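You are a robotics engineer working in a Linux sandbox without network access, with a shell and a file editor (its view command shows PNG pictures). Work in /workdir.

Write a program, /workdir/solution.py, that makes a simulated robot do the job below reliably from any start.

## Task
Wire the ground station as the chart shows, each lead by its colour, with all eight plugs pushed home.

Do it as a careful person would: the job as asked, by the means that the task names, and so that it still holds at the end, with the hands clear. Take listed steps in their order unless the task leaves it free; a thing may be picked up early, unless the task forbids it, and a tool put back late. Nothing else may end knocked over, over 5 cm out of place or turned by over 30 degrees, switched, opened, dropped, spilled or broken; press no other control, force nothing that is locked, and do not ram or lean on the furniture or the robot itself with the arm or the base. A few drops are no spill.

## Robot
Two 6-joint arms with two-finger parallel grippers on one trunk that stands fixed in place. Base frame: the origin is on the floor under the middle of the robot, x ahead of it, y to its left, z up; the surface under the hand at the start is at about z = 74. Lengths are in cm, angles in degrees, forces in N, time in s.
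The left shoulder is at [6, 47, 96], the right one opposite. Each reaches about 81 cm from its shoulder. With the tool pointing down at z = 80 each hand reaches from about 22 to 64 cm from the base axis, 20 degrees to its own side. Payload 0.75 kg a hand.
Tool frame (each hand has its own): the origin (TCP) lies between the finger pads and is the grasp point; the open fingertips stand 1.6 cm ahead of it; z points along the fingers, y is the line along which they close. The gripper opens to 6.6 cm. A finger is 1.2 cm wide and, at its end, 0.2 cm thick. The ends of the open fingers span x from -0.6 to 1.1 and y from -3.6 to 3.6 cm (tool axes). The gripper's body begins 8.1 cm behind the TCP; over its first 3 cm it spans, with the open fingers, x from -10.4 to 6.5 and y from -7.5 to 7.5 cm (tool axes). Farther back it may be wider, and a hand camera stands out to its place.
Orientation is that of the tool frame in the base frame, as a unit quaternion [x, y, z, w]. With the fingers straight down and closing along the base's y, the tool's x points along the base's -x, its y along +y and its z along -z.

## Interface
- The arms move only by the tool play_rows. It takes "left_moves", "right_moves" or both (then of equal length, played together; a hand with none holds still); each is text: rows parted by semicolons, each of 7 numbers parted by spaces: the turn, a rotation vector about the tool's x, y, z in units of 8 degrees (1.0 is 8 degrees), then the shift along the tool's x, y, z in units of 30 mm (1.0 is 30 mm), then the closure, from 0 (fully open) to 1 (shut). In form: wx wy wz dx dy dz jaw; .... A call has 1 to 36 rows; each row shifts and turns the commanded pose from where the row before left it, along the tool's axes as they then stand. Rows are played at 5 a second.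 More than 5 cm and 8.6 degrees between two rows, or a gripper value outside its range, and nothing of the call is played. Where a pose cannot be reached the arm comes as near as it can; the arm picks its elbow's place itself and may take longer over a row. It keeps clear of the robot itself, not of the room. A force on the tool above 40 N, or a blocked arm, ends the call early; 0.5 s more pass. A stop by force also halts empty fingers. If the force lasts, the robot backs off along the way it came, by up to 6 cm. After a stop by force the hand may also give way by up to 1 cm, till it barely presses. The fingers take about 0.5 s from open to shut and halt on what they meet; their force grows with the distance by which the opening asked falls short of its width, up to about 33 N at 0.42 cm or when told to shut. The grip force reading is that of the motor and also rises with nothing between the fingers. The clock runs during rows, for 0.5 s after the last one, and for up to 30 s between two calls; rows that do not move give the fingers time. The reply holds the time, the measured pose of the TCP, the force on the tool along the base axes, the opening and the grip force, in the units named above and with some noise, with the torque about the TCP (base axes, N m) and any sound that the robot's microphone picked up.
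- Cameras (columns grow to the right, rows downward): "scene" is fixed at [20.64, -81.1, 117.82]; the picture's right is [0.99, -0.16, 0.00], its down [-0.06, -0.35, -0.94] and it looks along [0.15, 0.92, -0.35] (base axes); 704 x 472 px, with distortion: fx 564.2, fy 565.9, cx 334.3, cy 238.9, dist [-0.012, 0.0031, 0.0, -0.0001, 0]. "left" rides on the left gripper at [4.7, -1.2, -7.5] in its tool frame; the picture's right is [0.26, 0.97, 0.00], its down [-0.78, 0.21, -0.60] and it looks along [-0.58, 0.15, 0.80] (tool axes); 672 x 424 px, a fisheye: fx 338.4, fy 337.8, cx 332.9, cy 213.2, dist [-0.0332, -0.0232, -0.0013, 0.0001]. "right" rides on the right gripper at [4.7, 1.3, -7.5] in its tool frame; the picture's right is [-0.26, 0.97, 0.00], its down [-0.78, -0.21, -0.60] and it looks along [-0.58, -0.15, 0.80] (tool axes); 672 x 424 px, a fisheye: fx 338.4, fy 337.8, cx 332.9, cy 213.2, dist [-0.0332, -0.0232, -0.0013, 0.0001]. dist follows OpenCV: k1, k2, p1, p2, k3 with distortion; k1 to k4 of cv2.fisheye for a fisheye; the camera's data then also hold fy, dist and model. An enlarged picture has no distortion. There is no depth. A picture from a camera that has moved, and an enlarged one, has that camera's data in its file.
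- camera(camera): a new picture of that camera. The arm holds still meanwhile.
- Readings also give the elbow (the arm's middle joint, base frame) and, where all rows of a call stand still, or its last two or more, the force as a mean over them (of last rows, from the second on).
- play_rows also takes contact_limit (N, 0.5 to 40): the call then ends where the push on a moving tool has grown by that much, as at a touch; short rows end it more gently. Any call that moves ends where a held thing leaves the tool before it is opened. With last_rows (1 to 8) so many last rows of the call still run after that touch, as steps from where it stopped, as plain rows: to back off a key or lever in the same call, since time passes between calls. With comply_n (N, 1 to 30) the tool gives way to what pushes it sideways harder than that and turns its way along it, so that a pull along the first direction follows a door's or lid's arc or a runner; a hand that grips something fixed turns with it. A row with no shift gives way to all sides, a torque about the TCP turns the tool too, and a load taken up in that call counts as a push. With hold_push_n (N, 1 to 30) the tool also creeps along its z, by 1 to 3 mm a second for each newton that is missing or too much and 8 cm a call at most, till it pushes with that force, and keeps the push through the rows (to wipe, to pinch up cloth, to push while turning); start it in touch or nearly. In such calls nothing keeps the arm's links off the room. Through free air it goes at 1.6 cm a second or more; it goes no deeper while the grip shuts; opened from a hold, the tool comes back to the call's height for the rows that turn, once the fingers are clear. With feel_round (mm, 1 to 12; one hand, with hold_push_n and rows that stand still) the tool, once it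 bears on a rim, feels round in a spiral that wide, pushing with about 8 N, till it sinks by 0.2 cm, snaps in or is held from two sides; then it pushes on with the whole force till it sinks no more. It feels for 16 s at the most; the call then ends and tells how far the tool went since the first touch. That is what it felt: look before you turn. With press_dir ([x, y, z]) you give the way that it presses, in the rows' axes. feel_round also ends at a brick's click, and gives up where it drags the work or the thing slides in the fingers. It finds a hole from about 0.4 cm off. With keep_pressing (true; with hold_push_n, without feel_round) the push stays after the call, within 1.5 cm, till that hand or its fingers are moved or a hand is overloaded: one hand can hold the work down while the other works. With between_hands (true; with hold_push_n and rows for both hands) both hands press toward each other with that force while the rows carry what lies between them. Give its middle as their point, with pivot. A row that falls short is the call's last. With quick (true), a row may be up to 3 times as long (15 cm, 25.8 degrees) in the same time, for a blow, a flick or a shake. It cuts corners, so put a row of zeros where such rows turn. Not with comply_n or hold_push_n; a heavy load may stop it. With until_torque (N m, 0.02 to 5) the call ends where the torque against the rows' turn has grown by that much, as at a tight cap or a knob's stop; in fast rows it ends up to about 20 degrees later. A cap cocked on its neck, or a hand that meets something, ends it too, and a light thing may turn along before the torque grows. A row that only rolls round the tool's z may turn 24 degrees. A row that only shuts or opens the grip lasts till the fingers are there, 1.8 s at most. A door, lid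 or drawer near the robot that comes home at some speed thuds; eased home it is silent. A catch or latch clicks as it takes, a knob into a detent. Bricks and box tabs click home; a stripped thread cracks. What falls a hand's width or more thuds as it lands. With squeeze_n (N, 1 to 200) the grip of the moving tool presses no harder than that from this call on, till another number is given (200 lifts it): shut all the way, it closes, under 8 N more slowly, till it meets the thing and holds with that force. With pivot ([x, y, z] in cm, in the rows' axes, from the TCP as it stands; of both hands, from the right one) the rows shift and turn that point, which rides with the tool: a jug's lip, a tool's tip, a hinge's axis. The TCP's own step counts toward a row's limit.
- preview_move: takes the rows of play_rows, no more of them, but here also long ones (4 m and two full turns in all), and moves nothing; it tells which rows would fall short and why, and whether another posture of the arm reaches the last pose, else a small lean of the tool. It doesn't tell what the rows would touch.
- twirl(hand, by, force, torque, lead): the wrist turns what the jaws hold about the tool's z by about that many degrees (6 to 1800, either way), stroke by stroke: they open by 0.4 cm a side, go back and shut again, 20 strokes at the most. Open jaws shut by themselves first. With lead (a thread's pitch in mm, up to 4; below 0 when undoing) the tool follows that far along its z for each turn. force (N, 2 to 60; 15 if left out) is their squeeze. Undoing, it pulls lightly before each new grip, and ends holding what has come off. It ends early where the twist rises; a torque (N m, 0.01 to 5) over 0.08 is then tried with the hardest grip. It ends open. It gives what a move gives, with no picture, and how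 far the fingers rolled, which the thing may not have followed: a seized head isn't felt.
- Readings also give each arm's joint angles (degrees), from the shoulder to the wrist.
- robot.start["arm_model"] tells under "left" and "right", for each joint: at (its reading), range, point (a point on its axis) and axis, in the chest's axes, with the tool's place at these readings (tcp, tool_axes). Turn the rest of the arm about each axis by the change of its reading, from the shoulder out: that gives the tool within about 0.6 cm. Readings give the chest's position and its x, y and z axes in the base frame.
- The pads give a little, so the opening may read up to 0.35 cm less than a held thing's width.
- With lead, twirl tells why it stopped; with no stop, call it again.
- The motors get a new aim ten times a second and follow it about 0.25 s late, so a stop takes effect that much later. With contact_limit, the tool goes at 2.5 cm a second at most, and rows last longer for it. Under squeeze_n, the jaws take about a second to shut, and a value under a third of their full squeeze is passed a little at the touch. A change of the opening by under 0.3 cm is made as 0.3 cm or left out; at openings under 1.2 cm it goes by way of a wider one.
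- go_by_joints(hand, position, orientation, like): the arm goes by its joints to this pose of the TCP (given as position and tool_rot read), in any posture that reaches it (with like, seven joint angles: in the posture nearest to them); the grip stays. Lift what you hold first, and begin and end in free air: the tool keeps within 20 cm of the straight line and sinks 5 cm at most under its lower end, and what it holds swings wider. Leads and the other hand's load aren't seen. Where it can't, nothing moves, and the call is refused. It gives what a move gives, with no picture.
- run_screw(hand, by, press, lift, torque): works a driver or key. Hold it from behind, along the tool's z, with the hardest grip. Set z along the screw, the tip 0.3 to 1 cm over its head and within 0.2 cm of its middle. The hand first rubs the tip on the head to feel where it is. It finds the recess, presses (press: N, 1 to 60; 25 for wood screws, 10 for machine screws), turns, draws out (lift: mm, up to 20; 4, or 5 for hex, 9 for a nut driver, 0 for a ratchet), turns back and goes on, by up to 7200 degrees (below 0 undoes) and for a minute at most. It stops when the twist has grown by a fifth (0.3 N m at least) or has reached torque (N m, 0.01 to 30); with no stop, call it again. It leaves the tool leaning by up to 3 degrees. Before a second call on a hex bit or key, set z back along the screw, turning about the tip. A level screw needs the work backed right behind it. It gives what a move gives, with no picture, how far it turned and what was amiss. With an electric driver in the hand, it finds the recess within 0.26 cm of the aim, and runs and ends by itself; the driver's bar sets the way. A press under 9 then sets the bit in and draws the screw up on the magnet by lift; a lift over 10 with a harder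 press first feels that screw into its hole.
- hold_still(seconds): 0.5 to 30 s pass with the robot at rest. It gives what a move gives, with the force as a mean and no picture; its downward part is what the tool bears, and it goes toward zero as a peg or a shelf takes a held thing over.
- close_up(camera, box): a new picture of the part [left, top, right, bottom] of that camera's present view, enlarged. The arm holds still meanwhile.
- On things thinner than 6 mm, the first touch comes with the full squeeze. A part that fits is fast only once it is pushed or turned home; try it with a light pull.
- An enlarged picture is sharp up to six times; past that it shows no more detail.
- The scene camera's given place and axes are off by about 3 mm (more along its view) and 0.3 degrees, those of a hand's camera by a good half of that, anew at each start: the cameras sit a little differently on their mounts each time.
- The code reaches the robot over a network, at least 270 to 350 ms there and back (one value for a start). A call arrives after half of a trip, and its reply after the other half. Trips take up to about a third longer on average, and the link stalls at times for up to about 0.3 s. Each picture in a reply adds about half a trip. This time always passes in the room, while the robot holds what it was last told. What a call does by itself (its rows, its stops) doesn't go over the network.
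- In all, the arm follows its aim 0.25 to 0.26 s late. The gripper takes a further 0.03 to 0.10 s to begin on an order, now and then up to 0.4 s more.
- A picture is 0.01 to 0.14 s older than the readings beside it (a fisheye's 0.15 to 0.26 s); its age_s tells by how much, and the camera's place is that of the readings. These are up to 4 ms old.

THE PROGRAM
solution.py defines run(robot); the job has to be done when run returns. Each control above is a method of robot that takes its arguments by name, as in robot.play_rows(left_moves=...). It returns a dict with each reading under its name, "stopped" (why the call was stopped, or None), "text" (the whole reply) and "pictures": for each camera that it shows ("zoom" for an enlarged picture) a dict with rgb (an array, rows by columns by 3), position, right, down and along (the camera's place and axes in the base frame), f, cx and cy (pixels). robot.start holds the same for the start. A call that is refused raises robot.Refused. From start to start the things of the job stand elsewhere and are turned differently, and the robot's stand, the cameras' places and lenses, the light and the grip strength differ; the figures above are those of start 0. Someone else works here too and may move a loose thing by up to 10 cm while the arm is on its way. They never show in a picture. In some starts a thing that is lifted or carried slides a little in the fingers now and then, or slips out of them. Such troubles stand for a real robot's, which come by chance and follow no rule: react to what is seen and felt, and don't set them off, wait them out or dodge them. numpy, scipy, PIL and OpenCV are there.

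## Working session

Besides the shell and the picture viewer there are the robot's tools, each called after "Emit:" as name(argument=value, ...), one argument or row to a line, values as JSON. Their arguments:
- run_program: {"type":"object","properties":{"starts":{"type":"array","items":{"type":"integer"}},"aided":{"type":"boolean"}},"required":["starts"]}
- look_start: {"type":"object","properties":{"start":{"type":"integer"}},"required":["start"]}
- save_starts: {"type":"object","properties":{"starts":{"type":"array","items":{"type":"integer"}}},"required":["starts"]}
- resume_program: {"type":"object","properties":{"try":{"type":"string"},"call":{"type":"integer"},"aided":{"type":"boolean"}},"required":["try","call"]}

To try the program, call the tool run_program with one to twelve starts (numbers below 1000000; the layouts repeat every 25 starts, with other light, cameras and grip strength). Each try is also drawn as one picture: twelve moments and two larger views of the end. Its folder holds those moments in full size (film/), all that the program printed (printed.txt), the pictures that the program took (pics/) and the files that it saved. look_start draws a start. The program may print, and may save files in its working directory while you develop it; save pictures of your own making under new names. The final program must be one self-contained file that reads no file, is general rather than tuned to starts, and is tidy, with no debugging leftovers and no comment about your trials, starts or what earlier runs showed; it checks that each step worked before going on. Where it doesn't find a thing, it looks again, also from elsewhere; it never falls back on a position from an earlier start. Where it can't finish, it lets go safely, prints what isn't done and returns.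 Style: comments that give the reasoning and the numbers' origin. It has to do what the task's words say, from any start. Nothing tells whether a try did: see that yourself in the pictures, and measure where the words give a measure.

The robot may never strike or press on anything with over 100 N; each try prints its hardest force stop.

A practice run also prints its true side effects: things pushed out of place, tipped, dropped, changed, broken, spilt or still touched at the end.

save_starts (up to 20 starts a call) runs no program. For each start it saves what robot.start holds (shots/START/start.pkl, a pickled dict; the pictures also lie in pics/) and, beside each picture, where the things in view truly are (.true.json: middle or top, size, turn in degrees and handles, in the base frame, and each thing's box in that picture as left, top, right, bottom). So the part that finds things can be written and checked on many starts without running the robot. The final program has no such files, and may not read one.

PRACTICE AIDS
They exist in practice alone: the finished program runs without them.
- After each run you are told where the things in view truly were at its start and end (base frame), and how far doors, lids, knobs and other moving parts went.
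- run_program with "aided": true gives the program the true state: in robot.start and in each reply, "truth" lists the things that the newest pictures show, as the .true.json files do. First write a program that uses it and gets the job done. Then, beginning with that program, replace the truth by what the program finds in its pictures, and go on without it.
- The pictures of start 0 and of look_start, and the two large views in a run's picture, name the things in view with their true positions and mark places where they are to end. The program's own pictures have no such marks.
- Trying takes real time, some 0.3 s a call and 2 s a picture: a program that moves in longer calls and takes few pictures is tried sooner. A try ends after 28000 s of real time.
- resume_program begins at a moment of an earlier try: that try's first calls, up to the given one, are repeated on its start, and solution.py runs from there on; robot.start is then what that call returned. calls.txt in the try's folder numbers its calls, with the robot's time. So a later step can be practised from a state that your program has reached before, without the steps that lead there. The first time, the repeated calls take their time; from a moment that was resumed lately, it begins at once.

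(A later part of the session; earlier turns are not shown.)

Emit:
run_program(
  starts=[1012,1013,1014,1015,1016,1017,1018,1019,1020,1021,1022,1023],
)

```text
start 1012: the program ran to its end; ended at 608 s after 315 calls; force stops 2, the hardest at 40 N; side effects: none; picture: runs/036_start1012/film.png
truly, at the start (base frame, cm): power lead middle [32.5, 2.9, 74.3]; power plug middle [43.4, 8.0, 74.7], turned -82.0 degrees; power plug middle [44.3, 0.9, 74.7], turned -82.0 degrees; power lead middle [29.5, 14.0, 74.3]; power plug middle [39.7, 20.5, 74.7], turned -75.0 degrees; power plug middle [41.6, 13.5, 74.7], turned -75.0 degrees; video lead middle [34.1, -17.5, 74.3]; video plug middle [42.9, -9.1, 74.7], turned -63.0 degrees; video plug middle [46.2, -15.5, 74.7], turned -64.0 degrees; video lead middle [34.5, -32.1, 74.3]; video plug middle [44.7, -25.2, 74.7], turned -73.0 degrees; video plug middle [46.8, -32.1, 74.7], turned -73.0 degrees; propeller carton middle [42.0, 36.0, 74.9], turned -6.0 degrees
truly, at the end (base frame, cm): power lead middle [38.1, 7.3, 76.2]; power plug middle [49.3, 11.6, 78.4], turned -90.0 degrees; power plug middle [49.3, 4.2, 78.4], turned -90.0 degrees; power lead middle [39.6, 4.0, 77.0]; power plug middle [49.3, 16.4, 78.4], turned -90.0 degrees; power plug middle [49.2, -8.6, 78.4], turned -91.0 degrees; video lead middle [41.2, -11.4, 77.0]; video plug middle [49.5, -22.2, 78.4], turned -90.0 degrees; video plug middle [49.5, -0.6, 78.4], turned -89.0 degrees; video lead middle [38.2, -20.6, 76.2]; video plug middle [49.5, -14.6, 78.4], turned -90.0 degrees; video plug middle [49.5, -27.0, 78.4], turned -90.0 degrees; propeller carton middle [42.0, 36.0, 74.9], turned -6.0 degrees; brown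 pizza-style box right front ear middle [32.6, 46.4, 74.1], turned to -0.0 degrees (shut 90.0, open 0.0); brown pizza-style box right side middle [41.8, 46.4, 74.1], turned to 0.0 degrees (shut 90.0, open 0.0); brown pizza-style box front wall middle [32.8, 57.5, 74.1], turned to -0.0 degrees (shut 90.0, open 0.0)
truly, parts that move: brown pizza-style box right front ear turns from 90 (shut) to 0 (open) degrees: -0 at the start, -0 to -0 on the way, -0 at the end; brown pizza-style box right side turns from 90 (shut) to 0 (open) degrees: 0 at the start, 0 to 0 on the way, 0 at the end; brown pizza-style box wall top turns from 90 (shut) to 0 (open) degrees: -0 at the start, -0 to -0 on the way, -0 at the end; brown pizza-style box right back ear turns from 90 (shut) to 0 (open) degrees: 0 at the start, 0 to 0 on the way, 0 at the end; brown pizza-style box front wall turns from 90 (shut) to 0 (open) degrees: -0 at the start, -0 to -0 on the way, -0 at the end

start 1013: the program ran to its end; ended at 704 s after 364 calls; force stops 2, the hardest at 40 N; side effects: none; picture: runs/036_start1013/film.png
truly, at the start (base frame, cm): power lead middle [28.2, -0.6, 74.3]; power plug middle [40.2, 0.1, 74.7], turned -104.0 degrees; power plug middle [38.4, -6.8, 74.7], turned -104.0 degrees; power lead middle [36.3, 18.7, 74.3]; power plug middle [47.7, 14.7, 74.7], turned -127.0 degrees; power plug middle [43.4, 8.9, 74.7], turned -127.0 degrees; video lead middle [30.6, -19.3, 74.3]; video plug middle [41.0, -12.9, 74.7], turned -75.0 degrees; video plug middle [42.8, -19.9, 74.7], turned -76.0 degrees; video lead middle [32.5, -37.6, 74.3]; video plug middle [40.9, -28.7, 74.7], turned -60.0 degrees; video plug middle [44.5, -34.9, 74.7], turned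 -61.0 degrees; propeller carton middle [42.0, 31.0, 74.9], turned -6.0 degrees
truly, at the end (base frame, cm): power lead middle [39.1, 0.0, 76.9]; power plug middle [49.3, 6.6, 78.4], turned -90.0 degrees; power plug middle [49.3, -0.8, 78.4], turned -90.0 degrees; power lead middle [39.6, -1.1, 76.8]; power plug middle [49.2, 11.3, 78.4], turned -88.0 degrees; power plug middle [49.2, -13.6, 78.5], turned -91.0 degrees; video lead middle [41.1, -16.3, 77.0]; video plug middle [49.5, -27.2, 78.4], turned -90.0 degrees; video plug middle [49.5, -5.6, 78.4], turned -90.0 degrees; video lead middle [38.2, -25.6, 76.2]; video plug middle [49.5, -19.6, 78.4], turned -90.0 degrees; video plug middle [49.5, -32.0, 78.4], turned -90.0 degrees; brown pizza-style box right front ear middle [32.6, 41.4, 74.1], turned to -0.0 degrees (shut 90.0, open 0.0); propeller carton middle [42.0, 31.0, 74.9], turned -6.0 degrees; brown pizza-style box right side middle [41.8, 41.4, 74.1], turned to 0.0 degrees (shut 90.0, open 0.0); brown pizza-style box front wall middle [32.8, 52.5, 74.1], turned to -0.0 degrees (shut 90.0, open 0.0)
truly, parts that move: brown pizza-style box right front ear turns from 90 (shut) to 0 (open) degrees: -0 at the start, -0 to -0 on the way, -0 at the end; brown pizza-style box right side turns from 90 (shut) to 0 (open) degrees: 0 at the start, 0 to 0 on the way, 0 at the end; brown pizza-style box wall top turns from 90 (shut) to 0 (open) degrees: -0 at the start, -0 to -0 on the way, -0 at the end; brown pizza-style box right back ear turns from 90 (shut) to 0 (open) degrees: 0 at the start, 0 to 0 on the way, 0 at the end; brown pizza-style box right lid wing turns from 90 (shut) to 0 (open) degrees: 0 at the start, 0 to 0 on the way, 0 at the end;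 brown pizza-style box front wall turns from 90 (shut) to 0 (open) degrees: -0 at the start, -0 to -0 on the way, -0 at the end

start 1014: the program ran to its end; ended at 619 s after 315 calls; force stops 0; side effects: none; picture: runs/036_start1014/film.png
truly, at the start (base frame, cm): power lead middle [31.8, -7.3, 76.4]; power plug middle [39.5, 0.3, 74.7], turned -79.0 degrees; power plug middle [43.8, -5.2, 74.9], turned 11.0 degrees; power lead middle [29.0, 5.8, 74.3]; power plug middle [38.5, 13.3, 74.7], turned -69.0 degrees; power plug middle [41.0, 6.6, 74.7], turned -69.0 degrees; video lead middle [32.8, -12.9, 74.3]; video plug middle [45.6, -12.0, 74.7], turned -96.0 degrees; video plug middle [42.9, -18.2, 74.7], turned -101.0 degrees; video lead middle [29.4, -29.6, 74.3]; video plug middle [40.8, -24.8, 74.7], turned -84.0 degrees; video plug middle [41.5, -32.0, 74.7], turned -84.0 degrees; propeller carton middle [42.0, 31.0, 74.9], turned -6.0 degrees
truly, at the end (base frame, cm): power lead middle [38.1, 2.9, 76.3]; power plug middle [49.3, 6.6, 78.4], turned -90.0 degrees; power plug middle [49.3, -0.8, 78.4], turned -90.0 degrees; power lead middle [39.7, -1.0, 76.8]; power plug middle [49.2, 11.4, 78.5], turned -90.0 degrees; power plug middle [49.2, -13.6, 78.4], turned -91.0 degrees; video lead middle [41.2, -16.3, 76.9]; video plug middle [49.5, -27.2, 78.4], turned -91.0 degrees; video plug middle [49.5, -5.6, 78.4], turned -90.0 degrees; video lead middle [38.2, -25.6, 76.3]; video plug middle [49.5, -19.6, 78.4], turned -90.0 degrees; video plug middle [49.5, -32.0, 78.4], turned -90.0 degrees; brown pizza-style box right front ear middle [32.6, 41.4, 74.1], turned to -0.0 degrees (shut 90.0, open 0.0); propeller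 carton middle [42.0, 31.0, 74.9], turned -6.0 degrees; brown pizza-style box right side middle [41.8, 41.4, 74.1], turned to 0.0 degrees (shut 90.0, open 0.0); brown pizza-style box wall top middle [30.0, 52.5, 74.1], turned to -0.0 degrees (shut 90.0, open 0.0)
truly, parts that move: brown pizza-style box right front ear turns from 90 (shut) to 0 (open) degrees: -0 at the start, -0 to -0 on the way, -0 at the end; brown pizza-style box right side turns from 90 (shut) to 0 (open) degrees: 0 at the start, 0 to 0 on the way, 0 at the end; brown pizza-style box wall top turns from 90 (shut) to 0 (open) degrees: -0 at the start, -0 to -0 on the way, -0 at the end; brown pizza-style box right back ear turns from 90 (shut) to 0 (open) degrees: 0 at the start, 0 to 0 on the way, 0 at the end; brown pizza-style box right lid wing turns from 90 (shut) to 0 (open) degrees: 0 at the start, 0 to 0 on the way, 0 at the end

start 1015: the program ran to its end; ended at 582 s after 305 calls; force stops 0; side effects: none; picture: runs/036_start1015/film.png
truly, at the start (base frame, cm): power lead middle [31.8, -1.6, 74.3]; power plug middle [41.7, 5.2, 74.7], turned -73.0 degrees; power plug middle [43.8, -1.6, 74.7], turned -73.0 degrees; power lead middle [34.1, 23.2, 74.3]; power plug middle [46.1, 22.2, 74.7], turned -112.0 degrees; power plug middle [43.4, 15.6, 74.7], turned -112.0 degrees; video lead middle [32.1, -11.4, 74.3]; video plug middle [44.3, -10.7, 74.7], turned -104.0 degrees; video plug middle [42.6, -17.7, 74.7], turned -104.0 degrees; video lead middle [33.3, -31.1, 74.3]; video plug middle [43.7, -24.7, 74.7], turned -75.0 degrees; video plug middle [45.5, -31.6, 74.7], turned -75.0 degrees; propeller carton middle [42.0, 36.0, 74.9], turned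 -6.0 degrees
truly, at the end (base frame, cm): power lead middle [38.1, 7.4, 76.3]; power plug middle [49.3, 11.6, 78.4], turned -90.0 degrees; power plug middle [49.2, 4.2, 78.5], turned -90.0 degrees; power lead middle [39.6, 3.9, 77.1]; power plug middle [49.2, 16.4, 78.5], turned -90.0 degrees; power plug middle [49.3, -8.6, 78.4], turned -90.0 degrees; video lead middle [41.2, -11.3, 77.0]; video plug middle [49.5, -22.2, 78.4], turned -90.0 degrees; video plug middle [49.5, -0.6, 78.4], turned -90.0 degrees; video lead middle [38.2, -20.6, 76.2]; video plug middle [49.5, -14.6, 78.4], turned -90.0 degrees; video plug middle [49.5, -27.0, 78.4], turned -90.0 degrees; propeller carton middle [42.0, 36.0, 74.9], turned -6.0 degrees; brown pizza-style box right front ear middle [32.6, 46.4, 74.1], turned to -0.0 degrees (shut 90.0, open 0.0); brown pizza-style box right side middle [41.8, 46.4, 74.1], turned to 0.0 degrees (shut 90.0, open 0.0); brown pizza-style box wall top middle [30.0, 57.5, 74.1], turned to -0.0 degrees (shut 90.0, open 0.0)
truly, parts that move: brown pizza-style box right front ear turns from 90 (shut) to 0 (open) degrees: -0 at the start, -0 to -0 on the way, -0 at the end; brown pizza-style box right side turns from 90 (shut) to 0 (open) degrees: 0 at the start, 0 to 0 on the way, 0 at the end; brown pizza-style box wall top turns from 90 (shut) to 0 (open) degrees: -0 at the start, -0 to -0 on the way, -0 at the end; brown pizza-style box right back ear turns from 90 (shut) to 0 (open) degrees: 0 at the start, 0 to 0 on the way, 0 at the end; brown pizza-style box right lid wing turns from 90 (shut) to 0 (open) degrees: 0 at the start, 0 to 0 on the way, 0 at the end

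start 1016: the program ran to its end; ended at 2142 s after 932 calls; force stops 2, the hardest at 40 N; side effects: none; picture: runs/036_start1016/film.png
truly, at the start (base frame, cm): power lead middle [28.8, 4.0, 74.4]; power plug middle [40.5, 4.0, 74.7], turned -108.0 degrees; power plug middle [38.9, -3.0, 74.7], turned -109.0 degrees; power lead middle [35.7, 8.2, 74.3]; power plug middle [43.5, 17.4, 74.7], turned -57.0 degrees; power plug middle [47.3, 11.3, 74.7], turned -58.0 degrees; video lead middle [27.5, -15.3, 74.3]; video plug middle [38.1, -9.2, 74.7], turned -77.0 degrees; video plug middle [39.7, -16.3, 74.7], turned -78.0 degrees; video lead middle [27.3, -25.8, 74.3]; video plug middle [38.9, -22.0, 74.7], turned -89.0 degrees; video plug middle [39.0, -29.2, 74.7], turned -89.0 degrees; propeller carton middle [42.0, 36.0, 74.9], turned -6.0 degrees; brown pizza-style box right front ear middle [32.6, 46.4, 74.1], turned to -0.0 degrees (shut 90.0, open 0.0)
truly, at the end (base frame, cm): power lead middle [41.1, 6.4, 76.4]; power plug middle [49.3, 4.2, 78.4], turned -90.0 degrees; power plug middle [49.3, 11.6, 78.4], turned -90.0 degrees; power lead middle [44.3, 2.8, 77.9]; power plug middle [49.1, 16.4, 78.4], turned -90.0 degrees; power plug middle [49.3, -8.6, 78.4], turned 91.0 degrees; video lead middle [41.1, -11.3, 77.1]; video plug middle [49.5, -22.2, 78.4], turned -90.0 degrees; video plug middle [49.5, -0.6, 78.4], turned -89.0 degrees; video lead middle [38.2, -20.6, 76.2]; video plug middle [49.5, -14.6, 78.4], turned -90.0 degrees; video plug middle [49.5, -27.0, 78.4], turned -90.0 degrees; propeller carton middle [42.0, 36.0, 74.9], turned -6.0 degrees; brown pizza-style box right front ear middle [32.6,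 46.4, 74.1], turned to -0.0 degrees (shut 90.0, open 0.0); brown pizza-style box right side middle [41.8, 46.4, 74.1], turned to 0.0 degrees (shut 90.0, open 0.0); brown pizza-style box right back ear middle [50.9, 46.5, 74.1], turned to 0.0 degrees (shut 90.0, open 0.0)
truly, parts that move: brown pizza-style box right front ear turns from 90 (shut) to 0 (open) degrees: -0 at the start, -0 to -0 on the way, -0 at the end; brown pizza-style box right side turns from 90 (shut) to 0 (open) degrees: 0 at the start, 0 to 0 on the way, 0 at the end; brown pizza-style box wall top turns from 90 (shut) to 0 (open) degrees: -0 at the start, -0 to -0 on the way, -0 at the end; brown pizza-style box right back ear turns from 90 (shut) to 0 (open) degrees: 0 at the start, 0 to 0 on the way, 0 at the end; brown pizza-style box front wall turns from 90 (shut) to 0 (open) degrees: -0 at the start, -0 to -0 on the way, -0 at the end; brown pizza-style box right lid wing turns from 90 (shut) to 0 (open) degrees: 0 at the start, 0 to 0 on the way, 0 at the end; brown pizza-style box inner wall turns from 90 (shut) to 0 (open) degrees: -0 at the start, -0 to -0 on the way, -0 at the end

start 1017: the program ran to its end; ended at 846 s after 439 calls; force stops 2, the hardest at 40 N; side effects: none; picture: runs/036_start1017/film.png
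truly, at the start (base frame, cm): power lead middle [30.2, 5.0, 74.3]; power plug middle [42.1, 6.8, 74.7], turned -99.0 degrees; power plug middle [41.0, -0.3, 74.7], turned -99.0 degrees; power lead middle [31.7, 14.4, 74.3]; power plug middle [42.3, 20.1, 74.7], turned -79.0 degrees; power plug middle [43.7, 13.0, 74.7], turned -79.0 degrees; video lead middle [35.4, -10.9, 74.3]; video plug middle [47.2, -7.4, 74.7], turned -90.0 degrees; video plug middle [47.1, -14.6, 74.7], turned -91.0 degrees; video lead middle [34.1, -28.0, 74.3]; video plug middle [45.7, -24.2, 74.7], turned -89.0 degrees; video plug middle [45.9, -31.4, 74.7], turned -89.0 degrees; propeller carton middle [42.0, 36.0, 74.9], turned -6.0 degrees; brown pizza-style box right front ear middle [32.6, 46.4, 74.1], turned to -0.0 degrees (shut 90.0, open 0.0); brown pizza-style box right side middle [41.8, 46.4, 74.1], turned to 0.0 degrees (shut 90.0, open 0.0)
truly, at the end (base frame, cm): power lead middle [38.0, 7.7, 76.4]; power plug middle [49.3, 11.6, 78.4], turned -90.0 degrees; power plug middle [49.2, 4.2, 78.5], turned -90.0 degrees; power lead middle [39.8, 4.0, 76.3]; power plug middle [49.3, 16.4, 78.4], turned -90.0 degrees; power plug middle [49.3, -8.6, 78.4], turned -91.0 degrees; video lead middle [41.2, -11.3, 76.7]; video plug middle [49.5, -22.2, 78.4], turned -91.0 degrees; video plug middle [49.5, -0.6, 78.4], turned -90.0 degrees; video lead middle [38.3, -20.6, 76.1]; video plug middle [49.5, -14.6, 78.4], turned -90.0 degrees; video plug middle [49.5, -27.0, 78.4], turned -90.0 degrees; propeller carton middle [42.0, 36.0, 74.9], turned -6.0 degrees; brown pizza-style box right front ear middle [32.6, 46.4, 74.1], turned to -0.0 degrees (shut 90.0, open 0.0); brown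 pizza-style box right side middle [41.8, 46.4, 74.1], turned to 0.0 degrees (shut 90.0, open 0.0); brown pizza-style box wall top middle [30.0, 57.5, 74.1], turned to -0.0 degrees (shut 90.0, open 0.0)
truly, parts that move: brown pizza-style box right front ear turns from 90 (shut) to 0 (open) degrees: -0 at the start, -0 to -0 on the way, -0 at the end; brown pizza-style box right side turns from 90 (shut) to 0 (open) degrees: 0 at the start, 0 to 0 on the way, 0 at the end; brown pizza-style box wall top turns from 90 (shut) to 0 (open) degrees: -0 at the start, -0 to -0 on the way, -0 at the end; brown pizza-style box right back ear turns from 90 (shut) to 0 (open) degrees: 0 at the start, 0 to 0 on the way, 0 at the end; brown pizza-style box right lid wing turns from 90 (shut) to 0 (open) degrees: 0 at the start, 0 to 0 on the way, 0 at the end

start 1018: the program ran to its end; ended at 631 s after 329 calls; force stops 1, the hardest at 40 N; side effects: none; picture: runs/036_start1018/film.png
truly, at the start (base frame, cm): power lead middle [38.5, -14.9, 74.3]; power plug middle [46.7, -6.2, 74.7], turned -61.0 degrees; power plug middle [50.3, -12.5, 74.7], turned -61.0 degrees; power lead middle [29.2, 0.1, 74.2]; power plug middle [41.2, 0.7, 74.7], turned -104.0 degrees; power plug middle [39.4, -6.2, 74.7], turned -104.0 degrees; video lead middle [38.0, -20.0, 74.5]; video plug middle [50.3, -17.0, 74.7], turned -91.0 degrees; video plug middle [49.2, -24.0, 74.7], turned -88.0 degrees; video lead middle [39.2, -30.7, 74.3]; video plug middle [51.1, -27.7, 74.7], turned -93.0 degrees; video plug middle [50.7, -34.9, 74.7], turned -93.0 degrees; propeller carton middle [47.0, 26.0, 74.9], turned -6.0 degrees
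truly, at the end (base frame, cm): power lead middle [44.2, -4.9, 76.7]; power plug middle [54.3, 1.6, 78.4], turned -91.0 degrees; power plug middle [54.3, -5.8, 78.4], turned -90.0 degrees; power lead middle [44.8, -6.3, 76.6]; power plug middle [54.3, 6.4, 78.4], turned -89.0 degrees; power plug middle [54.2, -18.6, 78.5], turned -90.0 degrees; video lead middle [44.2, -21.4, 76.4]; video plug middle [54.5, -10.6, 78.4], turned -90.0 degrees; video plug middle [54.5, -32.2, 78.4], turned -90.0 degrees; video lead middle [43.2, -30.9, 76.2]; video plug middle [54.5, -24.6, 78.4], turned -90.0 degrees; video plug middle [54.5, -37.0, 78.4], turned -90.0 degrees; brown pizza-style box inner wall middle [32.3, 47.5, 74.1], turned to -0.0 degrees (shut 90.0, open 0.0); brown pizza-style box right side middle [46.8, 36.4, 74.1], turned to 0.0 degrees (shut 90.0, open 0.0); propeller carton middle [47.0, 26.0, 74.9], turned -6.0 degrees; brown pizza-style box middle [46.8, 47.5, 74.1], turned -90.0 degrees
truly, parts that move: brown pizza-style box right front ear turns from 90 (shut) to 0 (open) degrees: -0 at the start, -0 to -0 on the way, -0 at the end; brown pizza-style box inner wall turns from 90 (shut) to 0 (open) degrees: -0 at the start, -0 to -0 on the way, -0 at the end; brown pizza-style box wall top turns from 90 (shut) to 0 (open) degrees: -0 at the start, -0 to -0 on the way, -0 at the end; brown pizza-style box front wall turns from 90 (shut) to 0 (open) degrees: -0 at the start, -0 to -0 on the way, -0 at the end; brown pizza-style box right side turns from 90 (shut) to 0 (open) degrees: 0 at the start, 0 to 0 on the way, 0 at the end; brown pizza-style box right back ear turns from 90 (shut) to 0 (open) degrees: 0 at the start, 0 to 0 on the way, 0 at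 the end; brown pizza-style box right lid wing turns from 90 (shut) to 0 (open) degrees: 0 at the start, 0 to 0 on the way, 0 at the end

start 1019: the program ran to its end; ended at 652 s after 342 calls; force stops 2, the hardest at 40 N; side effects: none; picture: runs/036_start1019/film.png
truly, at the start (base frame, cm): power lead middle [31.3, -2.7, 74.3]; power plug middle [42.8, 1.0, 74.7], turned -90.0 degrees; power plug middle [42.8, -6.2, 74.7], turned -90.0 degrees; power lead middle [33.9, 14.6, 74.3]; power plug middle [45.9, 12.9, 74.7], turned -116.0 degrees; power plug middle [42.7, 6.4, 74.7], turned -116.0 degrees; video lead middle [31.0, -17.8, 74.3]; video plug middle [43.0, -15.2, 74.7], turned -95.0 degrees; video plug middle [42.4, -22.4, 74.7], turned -95.0 degrees; video lead middle [32.4, -35.8, 74.3]; video plug middle [41.7, -27.8, 74.7], turned -66.0 degrees; video plug middle [44.6, -34.4, 74.7], turned -66.0 degrees; propeller carton middle [42.0, 31.0, 74.9], turned -6.0 degrees
truly, at the end (base frame, cm): power lead middle [39.1, 0.0, 76.8]; power plug middle [49.3, 6.6, 78.4], turned -90.0 degrees; power plug middle [49.3, -0.8, 78.4], turned -90.0 degrees; power lead middle [39.7, -1.1, 76.8]; power plug middle [49.3, 11.4, 78.4], turned -89.0 degrees; power plug middle [49.2, -13.6, 78.5], turned -90.0 degrees; video lead middle [39.8, -17.0, 77.5]; video plug middle [49.5, -27.2, 78.4], turned 12.0 degrees; video plug middle [49.5, -5.6, 78.4], turned -90.0 degrees; video lead middle [38.2, -25.6, 76.2]; video plug middle [49.5, -19.6, 78.4], turned -90.0 degrees; video plug middle [49.5, -32.0, 78.4], turned -90.0 degrees; brown pizza-style box right front ear middle [32.6, 41.4, 74.1], turned to -0.0 degrees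 (shut 90.0, open 0.0); propeller carton middle [42.0, 31.0, 74.9], turned -6.0 degrees; brown pizza-style box right side middle [41.8, 41.4, 74.1], turned to 0.0 degrees (shut 90.0, open 0.0); brown pizza-style box wall top middle [30.0, 52.5, 74.1], turned to -0.0 degrees (shut 90.0, open 0.0)
truly, parts that move: brown pizza-style box right front ear turns from 90 (shut) to 0 (open) degrees: -0 at the start, -0 to -0 on the way, -0 at the end; brown pizza-style box right side turns from 90 (shut) to 0 (open) degrees: 0 at the start, 0 to 0 on the way, 0 at the end; brown pizza-style box wall top turns from 90 (shut) to 0 (open) degrees: -0 at the start, -0 to -0 on the way, -0 at the end; brown pizza-style box right back ear turns from 90 (shut) to 0 (open) degrees: 0 at the start, 0 to 0 on the way, 0 at the end

start 1020: the program ran to its end; ended at 724 s after 372 calls; force stops 2, the hardest at 40 N; side effects: none; picture: runs/036_start1020/film.png
truly, at the start (base frame, cm): power lead middle [30.6, 1.7, 74.3]; power plug middle [42.6, 3.0, 74.7], turned -101.0 degrees; power plug middle [41.2, -4.1, 74.7], turned -101.0 degrees; power lead middle [27.0, 13.7, 74.3]; power plug middle [38.9, 15.9, 74.7], turned -97.0 degrees; power plug middle [38.0, 8.7, 74.7], turned -97.0 degrees; video lead middle [31.9, -15.6, 74.3]; video plug middle [43.0, -10.5, 74.7], turned -82.0 degrees; video plug middle [44.0, -17.6, 74.7], turned -82.0 degrees; video lead middle [34.6, -32.1, 74.3]; video plug middle [42.4, -22.7, 74.7], turned -57.0 degrees; video plug middle [46.4, -28.7, 74.7], turned -57.0 degrees; propeller carton middle [42.0, 36.0, 74.9], turned -6.0 degrees; wiring chart middle [77.4, -11.0, 87.3], turned -104.0 degrees
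truly, at the end (base frame, cm): power lead middle [38.1, 7.2, 76.3]; power plug middle [49.3, 11.6, 78.4], turned -90.0 degrees; power plug middle [49.2, 4.2, 78.4], turned -90.0 degrees; power lead middle [39.6, 4.1, 77.1]; power plug middle [49.3, 16.3, 78.4], turned -88.0 degrees; power plug middle [49.2, -8.6, 78.5], turned -90.0 degrees; video lead middle [39.9, -12.1, 77.6]; video plug middle [49.5, -22.2, 78.4], turned 81.0 degrees; video plug middle [49.5, -0.6, 78.4], turned -90.0 degrees; video lead middle [38.2, -20.6, 76.2]; video plug middle [49.5, -14.6, 78.4], turned -90.0 degrees; video plug middle [49.5, -27.0, 78.4], turned -90.0 degrees; propeller carton middle [42.0, 36.0, 74.9], turned -6.0 degrees; brown pizza-style box right front ear middle [32.6, 46.4, 74.1], turned to -0.0 degrees (shut 90.0, open 0.0); brown pizza-style box right side middle [41.8, 46.4, 74.1], turned to 0.0 degrees (shut 90.0, open 0.0); brown pizza-style box front wall middle [32.8, 57.5, 74.1], turned to -0.0 degrees (shut 90.0, open 0.0)
truly, parts that move: brown pizza-style box right front ear turns from 90 (shut) to 0 (open) degrees: -0 at the start, -0 to -0 on the way, -0 at the end; brown pizza-style box right side turns from 90 (shut) to 0 (open) degrees: 0 at the start, 0 to 0 on the way, 0 at the end; brown pizza-style box wall top turns from 90 (shut) to 0 (open) degrees: -0 at the start, -0 to -0 on the way, -0 at the end; brown pizza-style box right back ear turns from 90 (shut) to 0 (open) degrees: 0 at the start, 0 to 0 on the way, 0 at the end; brown pizza-style box right lid wing turns from 90 (shut) to 0 (open) degrees: 0 at the start, 0 to 0 on the way, 0 at the end; brown pizza-style box front wall turns from 90 (shut) to 0 (open) degrees: -0 at the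 start, -0 to -0 on the way, -0 at the end

start 1021: the program ran to its end; ended at 1626 s after 773 calls; force stops 4, the hardest at 40 N; side effects: none; picture: runs/036_start1021/film.png
truly, at the start (base frame, cm): power lead middle [30.2, 5.2, 74.4]; power plug middle [42.7, 8.4, 74.7], turned -93.0 degrees; power plug middle [40.5, 2.5, 74.7], turned -80.0 degrees; power lead middle [27.5, 13.6, 74.3]; power plug middle [37.8, 19.8, 74.7], turned -76.0 degrees; power plug middle [39.5, 12.8, 74.7], turned -76.0 degrees; video lead middle [31.8, -3.5, 74.4]; video plug middle [43.4, -5.1, 74.7], turned -116.0 degrees; video plug middle [41.2, -12.0, 74.7], turned -118.0 degrees; video lead middle [34.0, -26.1, 74.3]; video plug middle [44.2, -19.2, 74.7], turned -73.0 degrees; video plug middle [46.3, -26.1, 74.7], turned -73.0 degrees; propeller carton middle [42.0, 36.0, 74.9], turned -6.0 degrees; brown pizza-style box right front ear middle [32.6, 46.4, 74.1], turned to -0.0 degrees (shut 90.0, open 0.0); brown pizza-style box right side middle [41.8, 46.4, 74.1], turned to 0.0 degrees (shut 90.0, open 0.0)
truly, at the end (base frame, cm): power lead middle [46.5, 8.5, 75.7]; power plug middle [49.3, 11.6, 78.4], turned -90.0 degrees; power plug middle [49.3, 4.2, 78.4], turned -90.0 degrees; power lead middle [45.5, 3.2, 77.4]; power plug middle [49.3, 16.4, 78.4], turned 90.0 degrees; power plug middle [49.2, -8.7, 78.4], turned -87.0 degrees; video lead middle [44.3, -11.4, 77.4]; video plug middle [49.5, -0.6, 78.4], turned -91.0 degrees; video plug middle [49.5, -22.2, 78.4], turned -91.0 degrees; video lead middle [38.2, -20.9, 76.2]; video plug middle [49.5, -14.6, 78.4], turned -90.0 degrees; video plug middle [49.5, -27.0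, 78.4], turned -90.0 degrees; propeller carton middle [42.0, 36.0, 74.9], turned -6.0 degrees; brown pizza-style box right front ear middle [32.6, 46.4, 74.1], turned to -0.0 degrees (shut 90.0, open 0.0); brown pizza-style box right side middle [41.8, 46.4, 74.1], turned to 0.0 degrees (shut 90.0, open 0.0); brown pizza-style box front wall middle [32.8, 57.5, 74.1], turned to -0.0 degrees (shut 90.0, open 0.0)
truly, parts that move: brown pizza-style box right front ear turns from 90 (shut) to 0 (open) degrees: -0 at the start, -0 to -0 on the way, -0 at the end; brown pizza-style box right side turns from 90 (shut) to 0 (open) degrees: 0 at the start, 0 to 0 on the way, 0 at the end; brown pizza-style box wall top turns from 90 (shut) to 0 (open) degrees: -0 at the start, -0 to -0 on the way, -0 at the end; brown pizza-style box right back ear turns from 90 (shut) to 0 (open) degrees: 0 at the start, 0 to 0 on the way, 0 at the end; brown pizza-style box front wall turns from 90 (shut) to 0 (open) degrees: -0 at the start, -0 to -0 on the way, -0 at the end

start 1022: the program ran to its end; ended at 607 s after 317 calls; force stops 0; side effects: none; picture: runs/036_start1022/film.png
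truly, at the start (base frame, cm): power lead middle [36.0, -10.4, 74.3]; power plug middle [47.2, -6.2, 74.7], turned -87.0 degrees; power plug middle [47.7, -13.4, 74.7], turned -87.0 degrees; power lead middle [32.8, -0.2, 74.3]; power plug middle [41.1, 8.6, 74.7], turned -61.0 degrees; power plug middle [44.6, 2.3, 74.7], turned -61.0 degrees; video lead middle [26.9, -15.2, 74.4]; video plug middle [36.9, -10.8, 74.7], turned -85.0 degrees; video plug middle [39.7, -14.9, 74.7], turned -77.0 degrees; video lead middle [34.8, -41.9, 74.3]; video plug middle [43.0, -32.8, 74.7], turned -59.0 degrees; video plug middle [46.7, -39.0, 74.7], turned -59.0 degrees; propeller carton middle [42.0, 26.0, 74.9], turned -6.0 degrees
truly, at the end (base frame, cm): power lead middle [38.1, -1.6, 76.3]; power plug middle [49.3, 1.6, 78.4], turned -90.0 degrees; power plug middle [49.3, -5.8, 78.4], turned -90.0 degrees; power lead middle [39.7, -6.0, 76.8]; power plug middle [49.3, 6.4, 78.4], turned -90.0 degrees; power plug middle [49.3, -18.6, 78.4], turned -91.0 degrees; video lead middle [39.1, -21.4, 76.4]; video plug middle [49.5, -10.6, 78.4], turned -90.0 degrees; video plug middle [49.5, -32.2, 78.4], turned -90.0 degrees; video lead middle [38.2, -30.6, 76.2]; video plug middle [49.5, -24.6, 78.4], turned -90.0 degrees; video plug middle [49.5, -37.0, 78.4], turned -90.0 degrees; brown pizza-style box right front ear middle [32.6, 36.4, 74.1], turned to -0.0 degrees (shut 90.0, open 0.0); brown pizza-style box right side middle [41.8, 36.4, 74.1], turned to 0.0 degrees (shut 90.0, open 0.0); brown pizza-style box wall top middle [30.0, 47.5, 74.1], turned to -0.0 degrees (shut 90.0, open 0.0); brown pizza-style box inner wall middle [27.3, 47.5, 74.1], turned to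 -0.0 degrees (shut 90.0, open 0.0)
truly, parts that move: brown pizza-style box right front ear turns from 90 (shut) to 0 (open) degrees: -0 at the start, -0 to -0 on the way, -0 at the end; brown pizza-style box wall top turns from 90 (shut) to 0 (open) degrees: -0 at the start, -0 to -0 on the way, -0 at the end; brown pizza-style box inner wall turns from 90 (shut) to 0 (open) degrees: -0 at the start, -0 to -0 on the way, -0 at the end; brown pizza-style box front wall turns from 90 (shut) to 0 (open) degrees: -0 at the start, -0 to -0 on the way, -0 at the end; brown pizza-style box right side turns from 90 (shut) to 0 (open) degrees: 0 at the start, 0 to 0 on the way, 0 at the end; brown pizza-style box right back ear turns from 90 (shut) to 0 (open) degrees: 0 at the start, 0 to 0 on the way, 0 at the end; brown pizza-style box right lid wing turns from 90 (shut) to 0 (open) degrees: 0 at the start, 0 to 0 on the way, 0 at the end

start 1023: the program ran to its end; ended at 865 s after 436 calls; force stops 1, the hardest at 40 N; side effects: none; picture: runs/036_start1023/film.png
truly, at the start (base frame, cm): power lead middle [33.7, 6.7, 74.3]; power plug middle [45.7, 7.7, 74.7], turned -102.0 degrees; power plug middle [44.2, 0.7, 74.7], turned -102.0 degrees; power lead middle [29.7, 20.5, 74.3]; power plug middle [41.5, 22.8, 74.7], turned -96.0 degrees; power plug middle [40.7, 15.6, 74.7], turned -96.0 degrees; video lead middle [27.7, -8.4, 74.3]; video plug middle [39.9, -8.8, 74.7], turned -109.0 degrees; video plug middle [37.5, -15.6, 74.7], turned -109.0 degrees; video lead middle [29.7, -22.4, 74.3]; video plug middle [42.0, -23.3, 74.7], turned -111.0 degrees; video plug middle [39.3, -30.0, 74.7], turned -111.0 degrees; propeller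 carton middle [42.0, 36.0, 74.9], turned -6.0 degrees; brown pizza-style box right front ear middle [32.6, 46.4, 74.1], turned to -0.0 degrees (shut 90.0, open 0.0); brown pizza-style box right side middle [41.8, 46.4, 74.1], turned to 0.0 degrees (shut 90.0, open 0.0)
truly, at the end (base frame, cm): power lead middle [38.1, 7.3, 76.2]; power plug middle [49.2, 11.6, 78.4], turned -90.0 degrees; power plug middle [49.2, 4.2, 78.4], turned -90.0 degrees; power lead middle [41.0, 3.9, 77.3]; power plug middle [49.3, -8.6, 78.4], turned -90.0 degrees; power plug middle [49.2, 16.4, 78.4], turned -88.0 degrees; video lead middle [41.1, -11.3, 76.9]; video plug middle [49.5, -22.2, 78.4], turned -91.0 degrees; video plug middle [49.5, -0.6, 78.4], turned -89.0 degrees; video lead middle [38.2, -20.6, 76.2]; video plug middle [49.5, -14.6, 78.4], turned -90.0 degrees; video plug middle [49.5, -27.0, 78.4], turned -90.0 degrees; propeller carton middle [42.0, 36.0, 74.9], turned -6.0 degrees; brown pizza-style box right front ear middle [32.6, 46.4, 74.1], turned to -0.0 degrees (shut 90.0, open 0.0); brown pizza-style box right side middle [41.8, 46.4, 74.1], turned to 0.0 degrees (shut 90.0, open 0.0); brown pizza-style box wall top middle [30.0, 57.5, 74.1], turned to -0.0 degrees (shut 90.0, open 0.0)
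truly, parts that move: brown pizza-style box right front ear turns from 90 (shut) to 0 (open) degrees: -0 at the start, -0 to -0 on the way, -0 at the end; brown pizza-style box right side turns from 90 (shut) to 0 (open) degrees: 0 at the start, 0 to 0 on the way, 0 at the end; brown pizza-style box wall top turns from 90 (shut) to 0 (open) degrees: -0 at the start, -0 to -0 on the way, -0 at the end; brown pizza-style box right back ear turns from 90 (shut) to 0 (open) degrees: 0 at the start, 0 to 0 on the way, 0 at the end; brown pizza-style box front wall turns from 90 (shut) to 0 (open) degrees: -0 at the start, -0 to -0 on the way, -0 at the end
```

```bash
cd /workdir; ls; ls runs | tail -20; md5sum solution.py dev/final_v12.py dev/final_v11.py; for d in runs/036_*; do echo $d $(wc -c < $d/printed.txt) $(wc -l < $d/calls.txt); done; diff dev/part2_v11.py dev/part2_v12.py; diff dev/part1_v11.py dev/part1_v12.py
```

```text
dev
pics
runs
shots
solution.py
start0
034_start1005
034_start1006
034_start1007
034_start1008
034_start1009
034_start1010
034_start1011
035_start224
036_start1012
036_start1013
036_start1014
036_start1015
036_start1016
036_start1017
036_start1018
036_start1019
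036_start1020
036_start1021
036_start1022
036_start1023
7e45f24c56c866f5840eeaeadcfd97a3  solution.py
7e45f24c56c866f5840eeaeadcfd97a3  dev/final_v12.py
446b94cd22ba2d778bfa0d5581b7eca1  dev/final_v11.py
runs/036_start1012 0 315
runs/036_start1013 0 364
runs/036_start1014 0 315
runs/036_start1015 0 305
runs/036_start1016 0 932
runs/036_start1017 0 439
runs/036_start1018 0 329
runs/036_start1019 0 342
runs/036_start1020 0 372
runs/036_start1021 0 773
runs/036_start1022 0 317
runs/036_start1023 0 436
792c792
<         arm, snaps, self.friction = self.arm, self.arm.sounds["snap"], self.arm.force
---
>         arm, snaps, self.friction, enough = self.arm, self.arm.sounds["snap"], self.arm.force, np.inf
794a795,798
>                 if arm.sounds["snap"] > snaps:
>                     # The snap comes up to 2 mm before the end, and the soft arm goes that far with 6 N more.
>                     # A stop by force would now draw the plug out again, so that is kept well away from.
>                     enough = min(enough, force + 6 * (np.linalg.norm(arm.force) < 33))
797c801
<                 if arm.sounds["snap"] > snaps or on_rim or slipped_off:
---
>                 if force >= enough or on_rim or slipped_off:
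```

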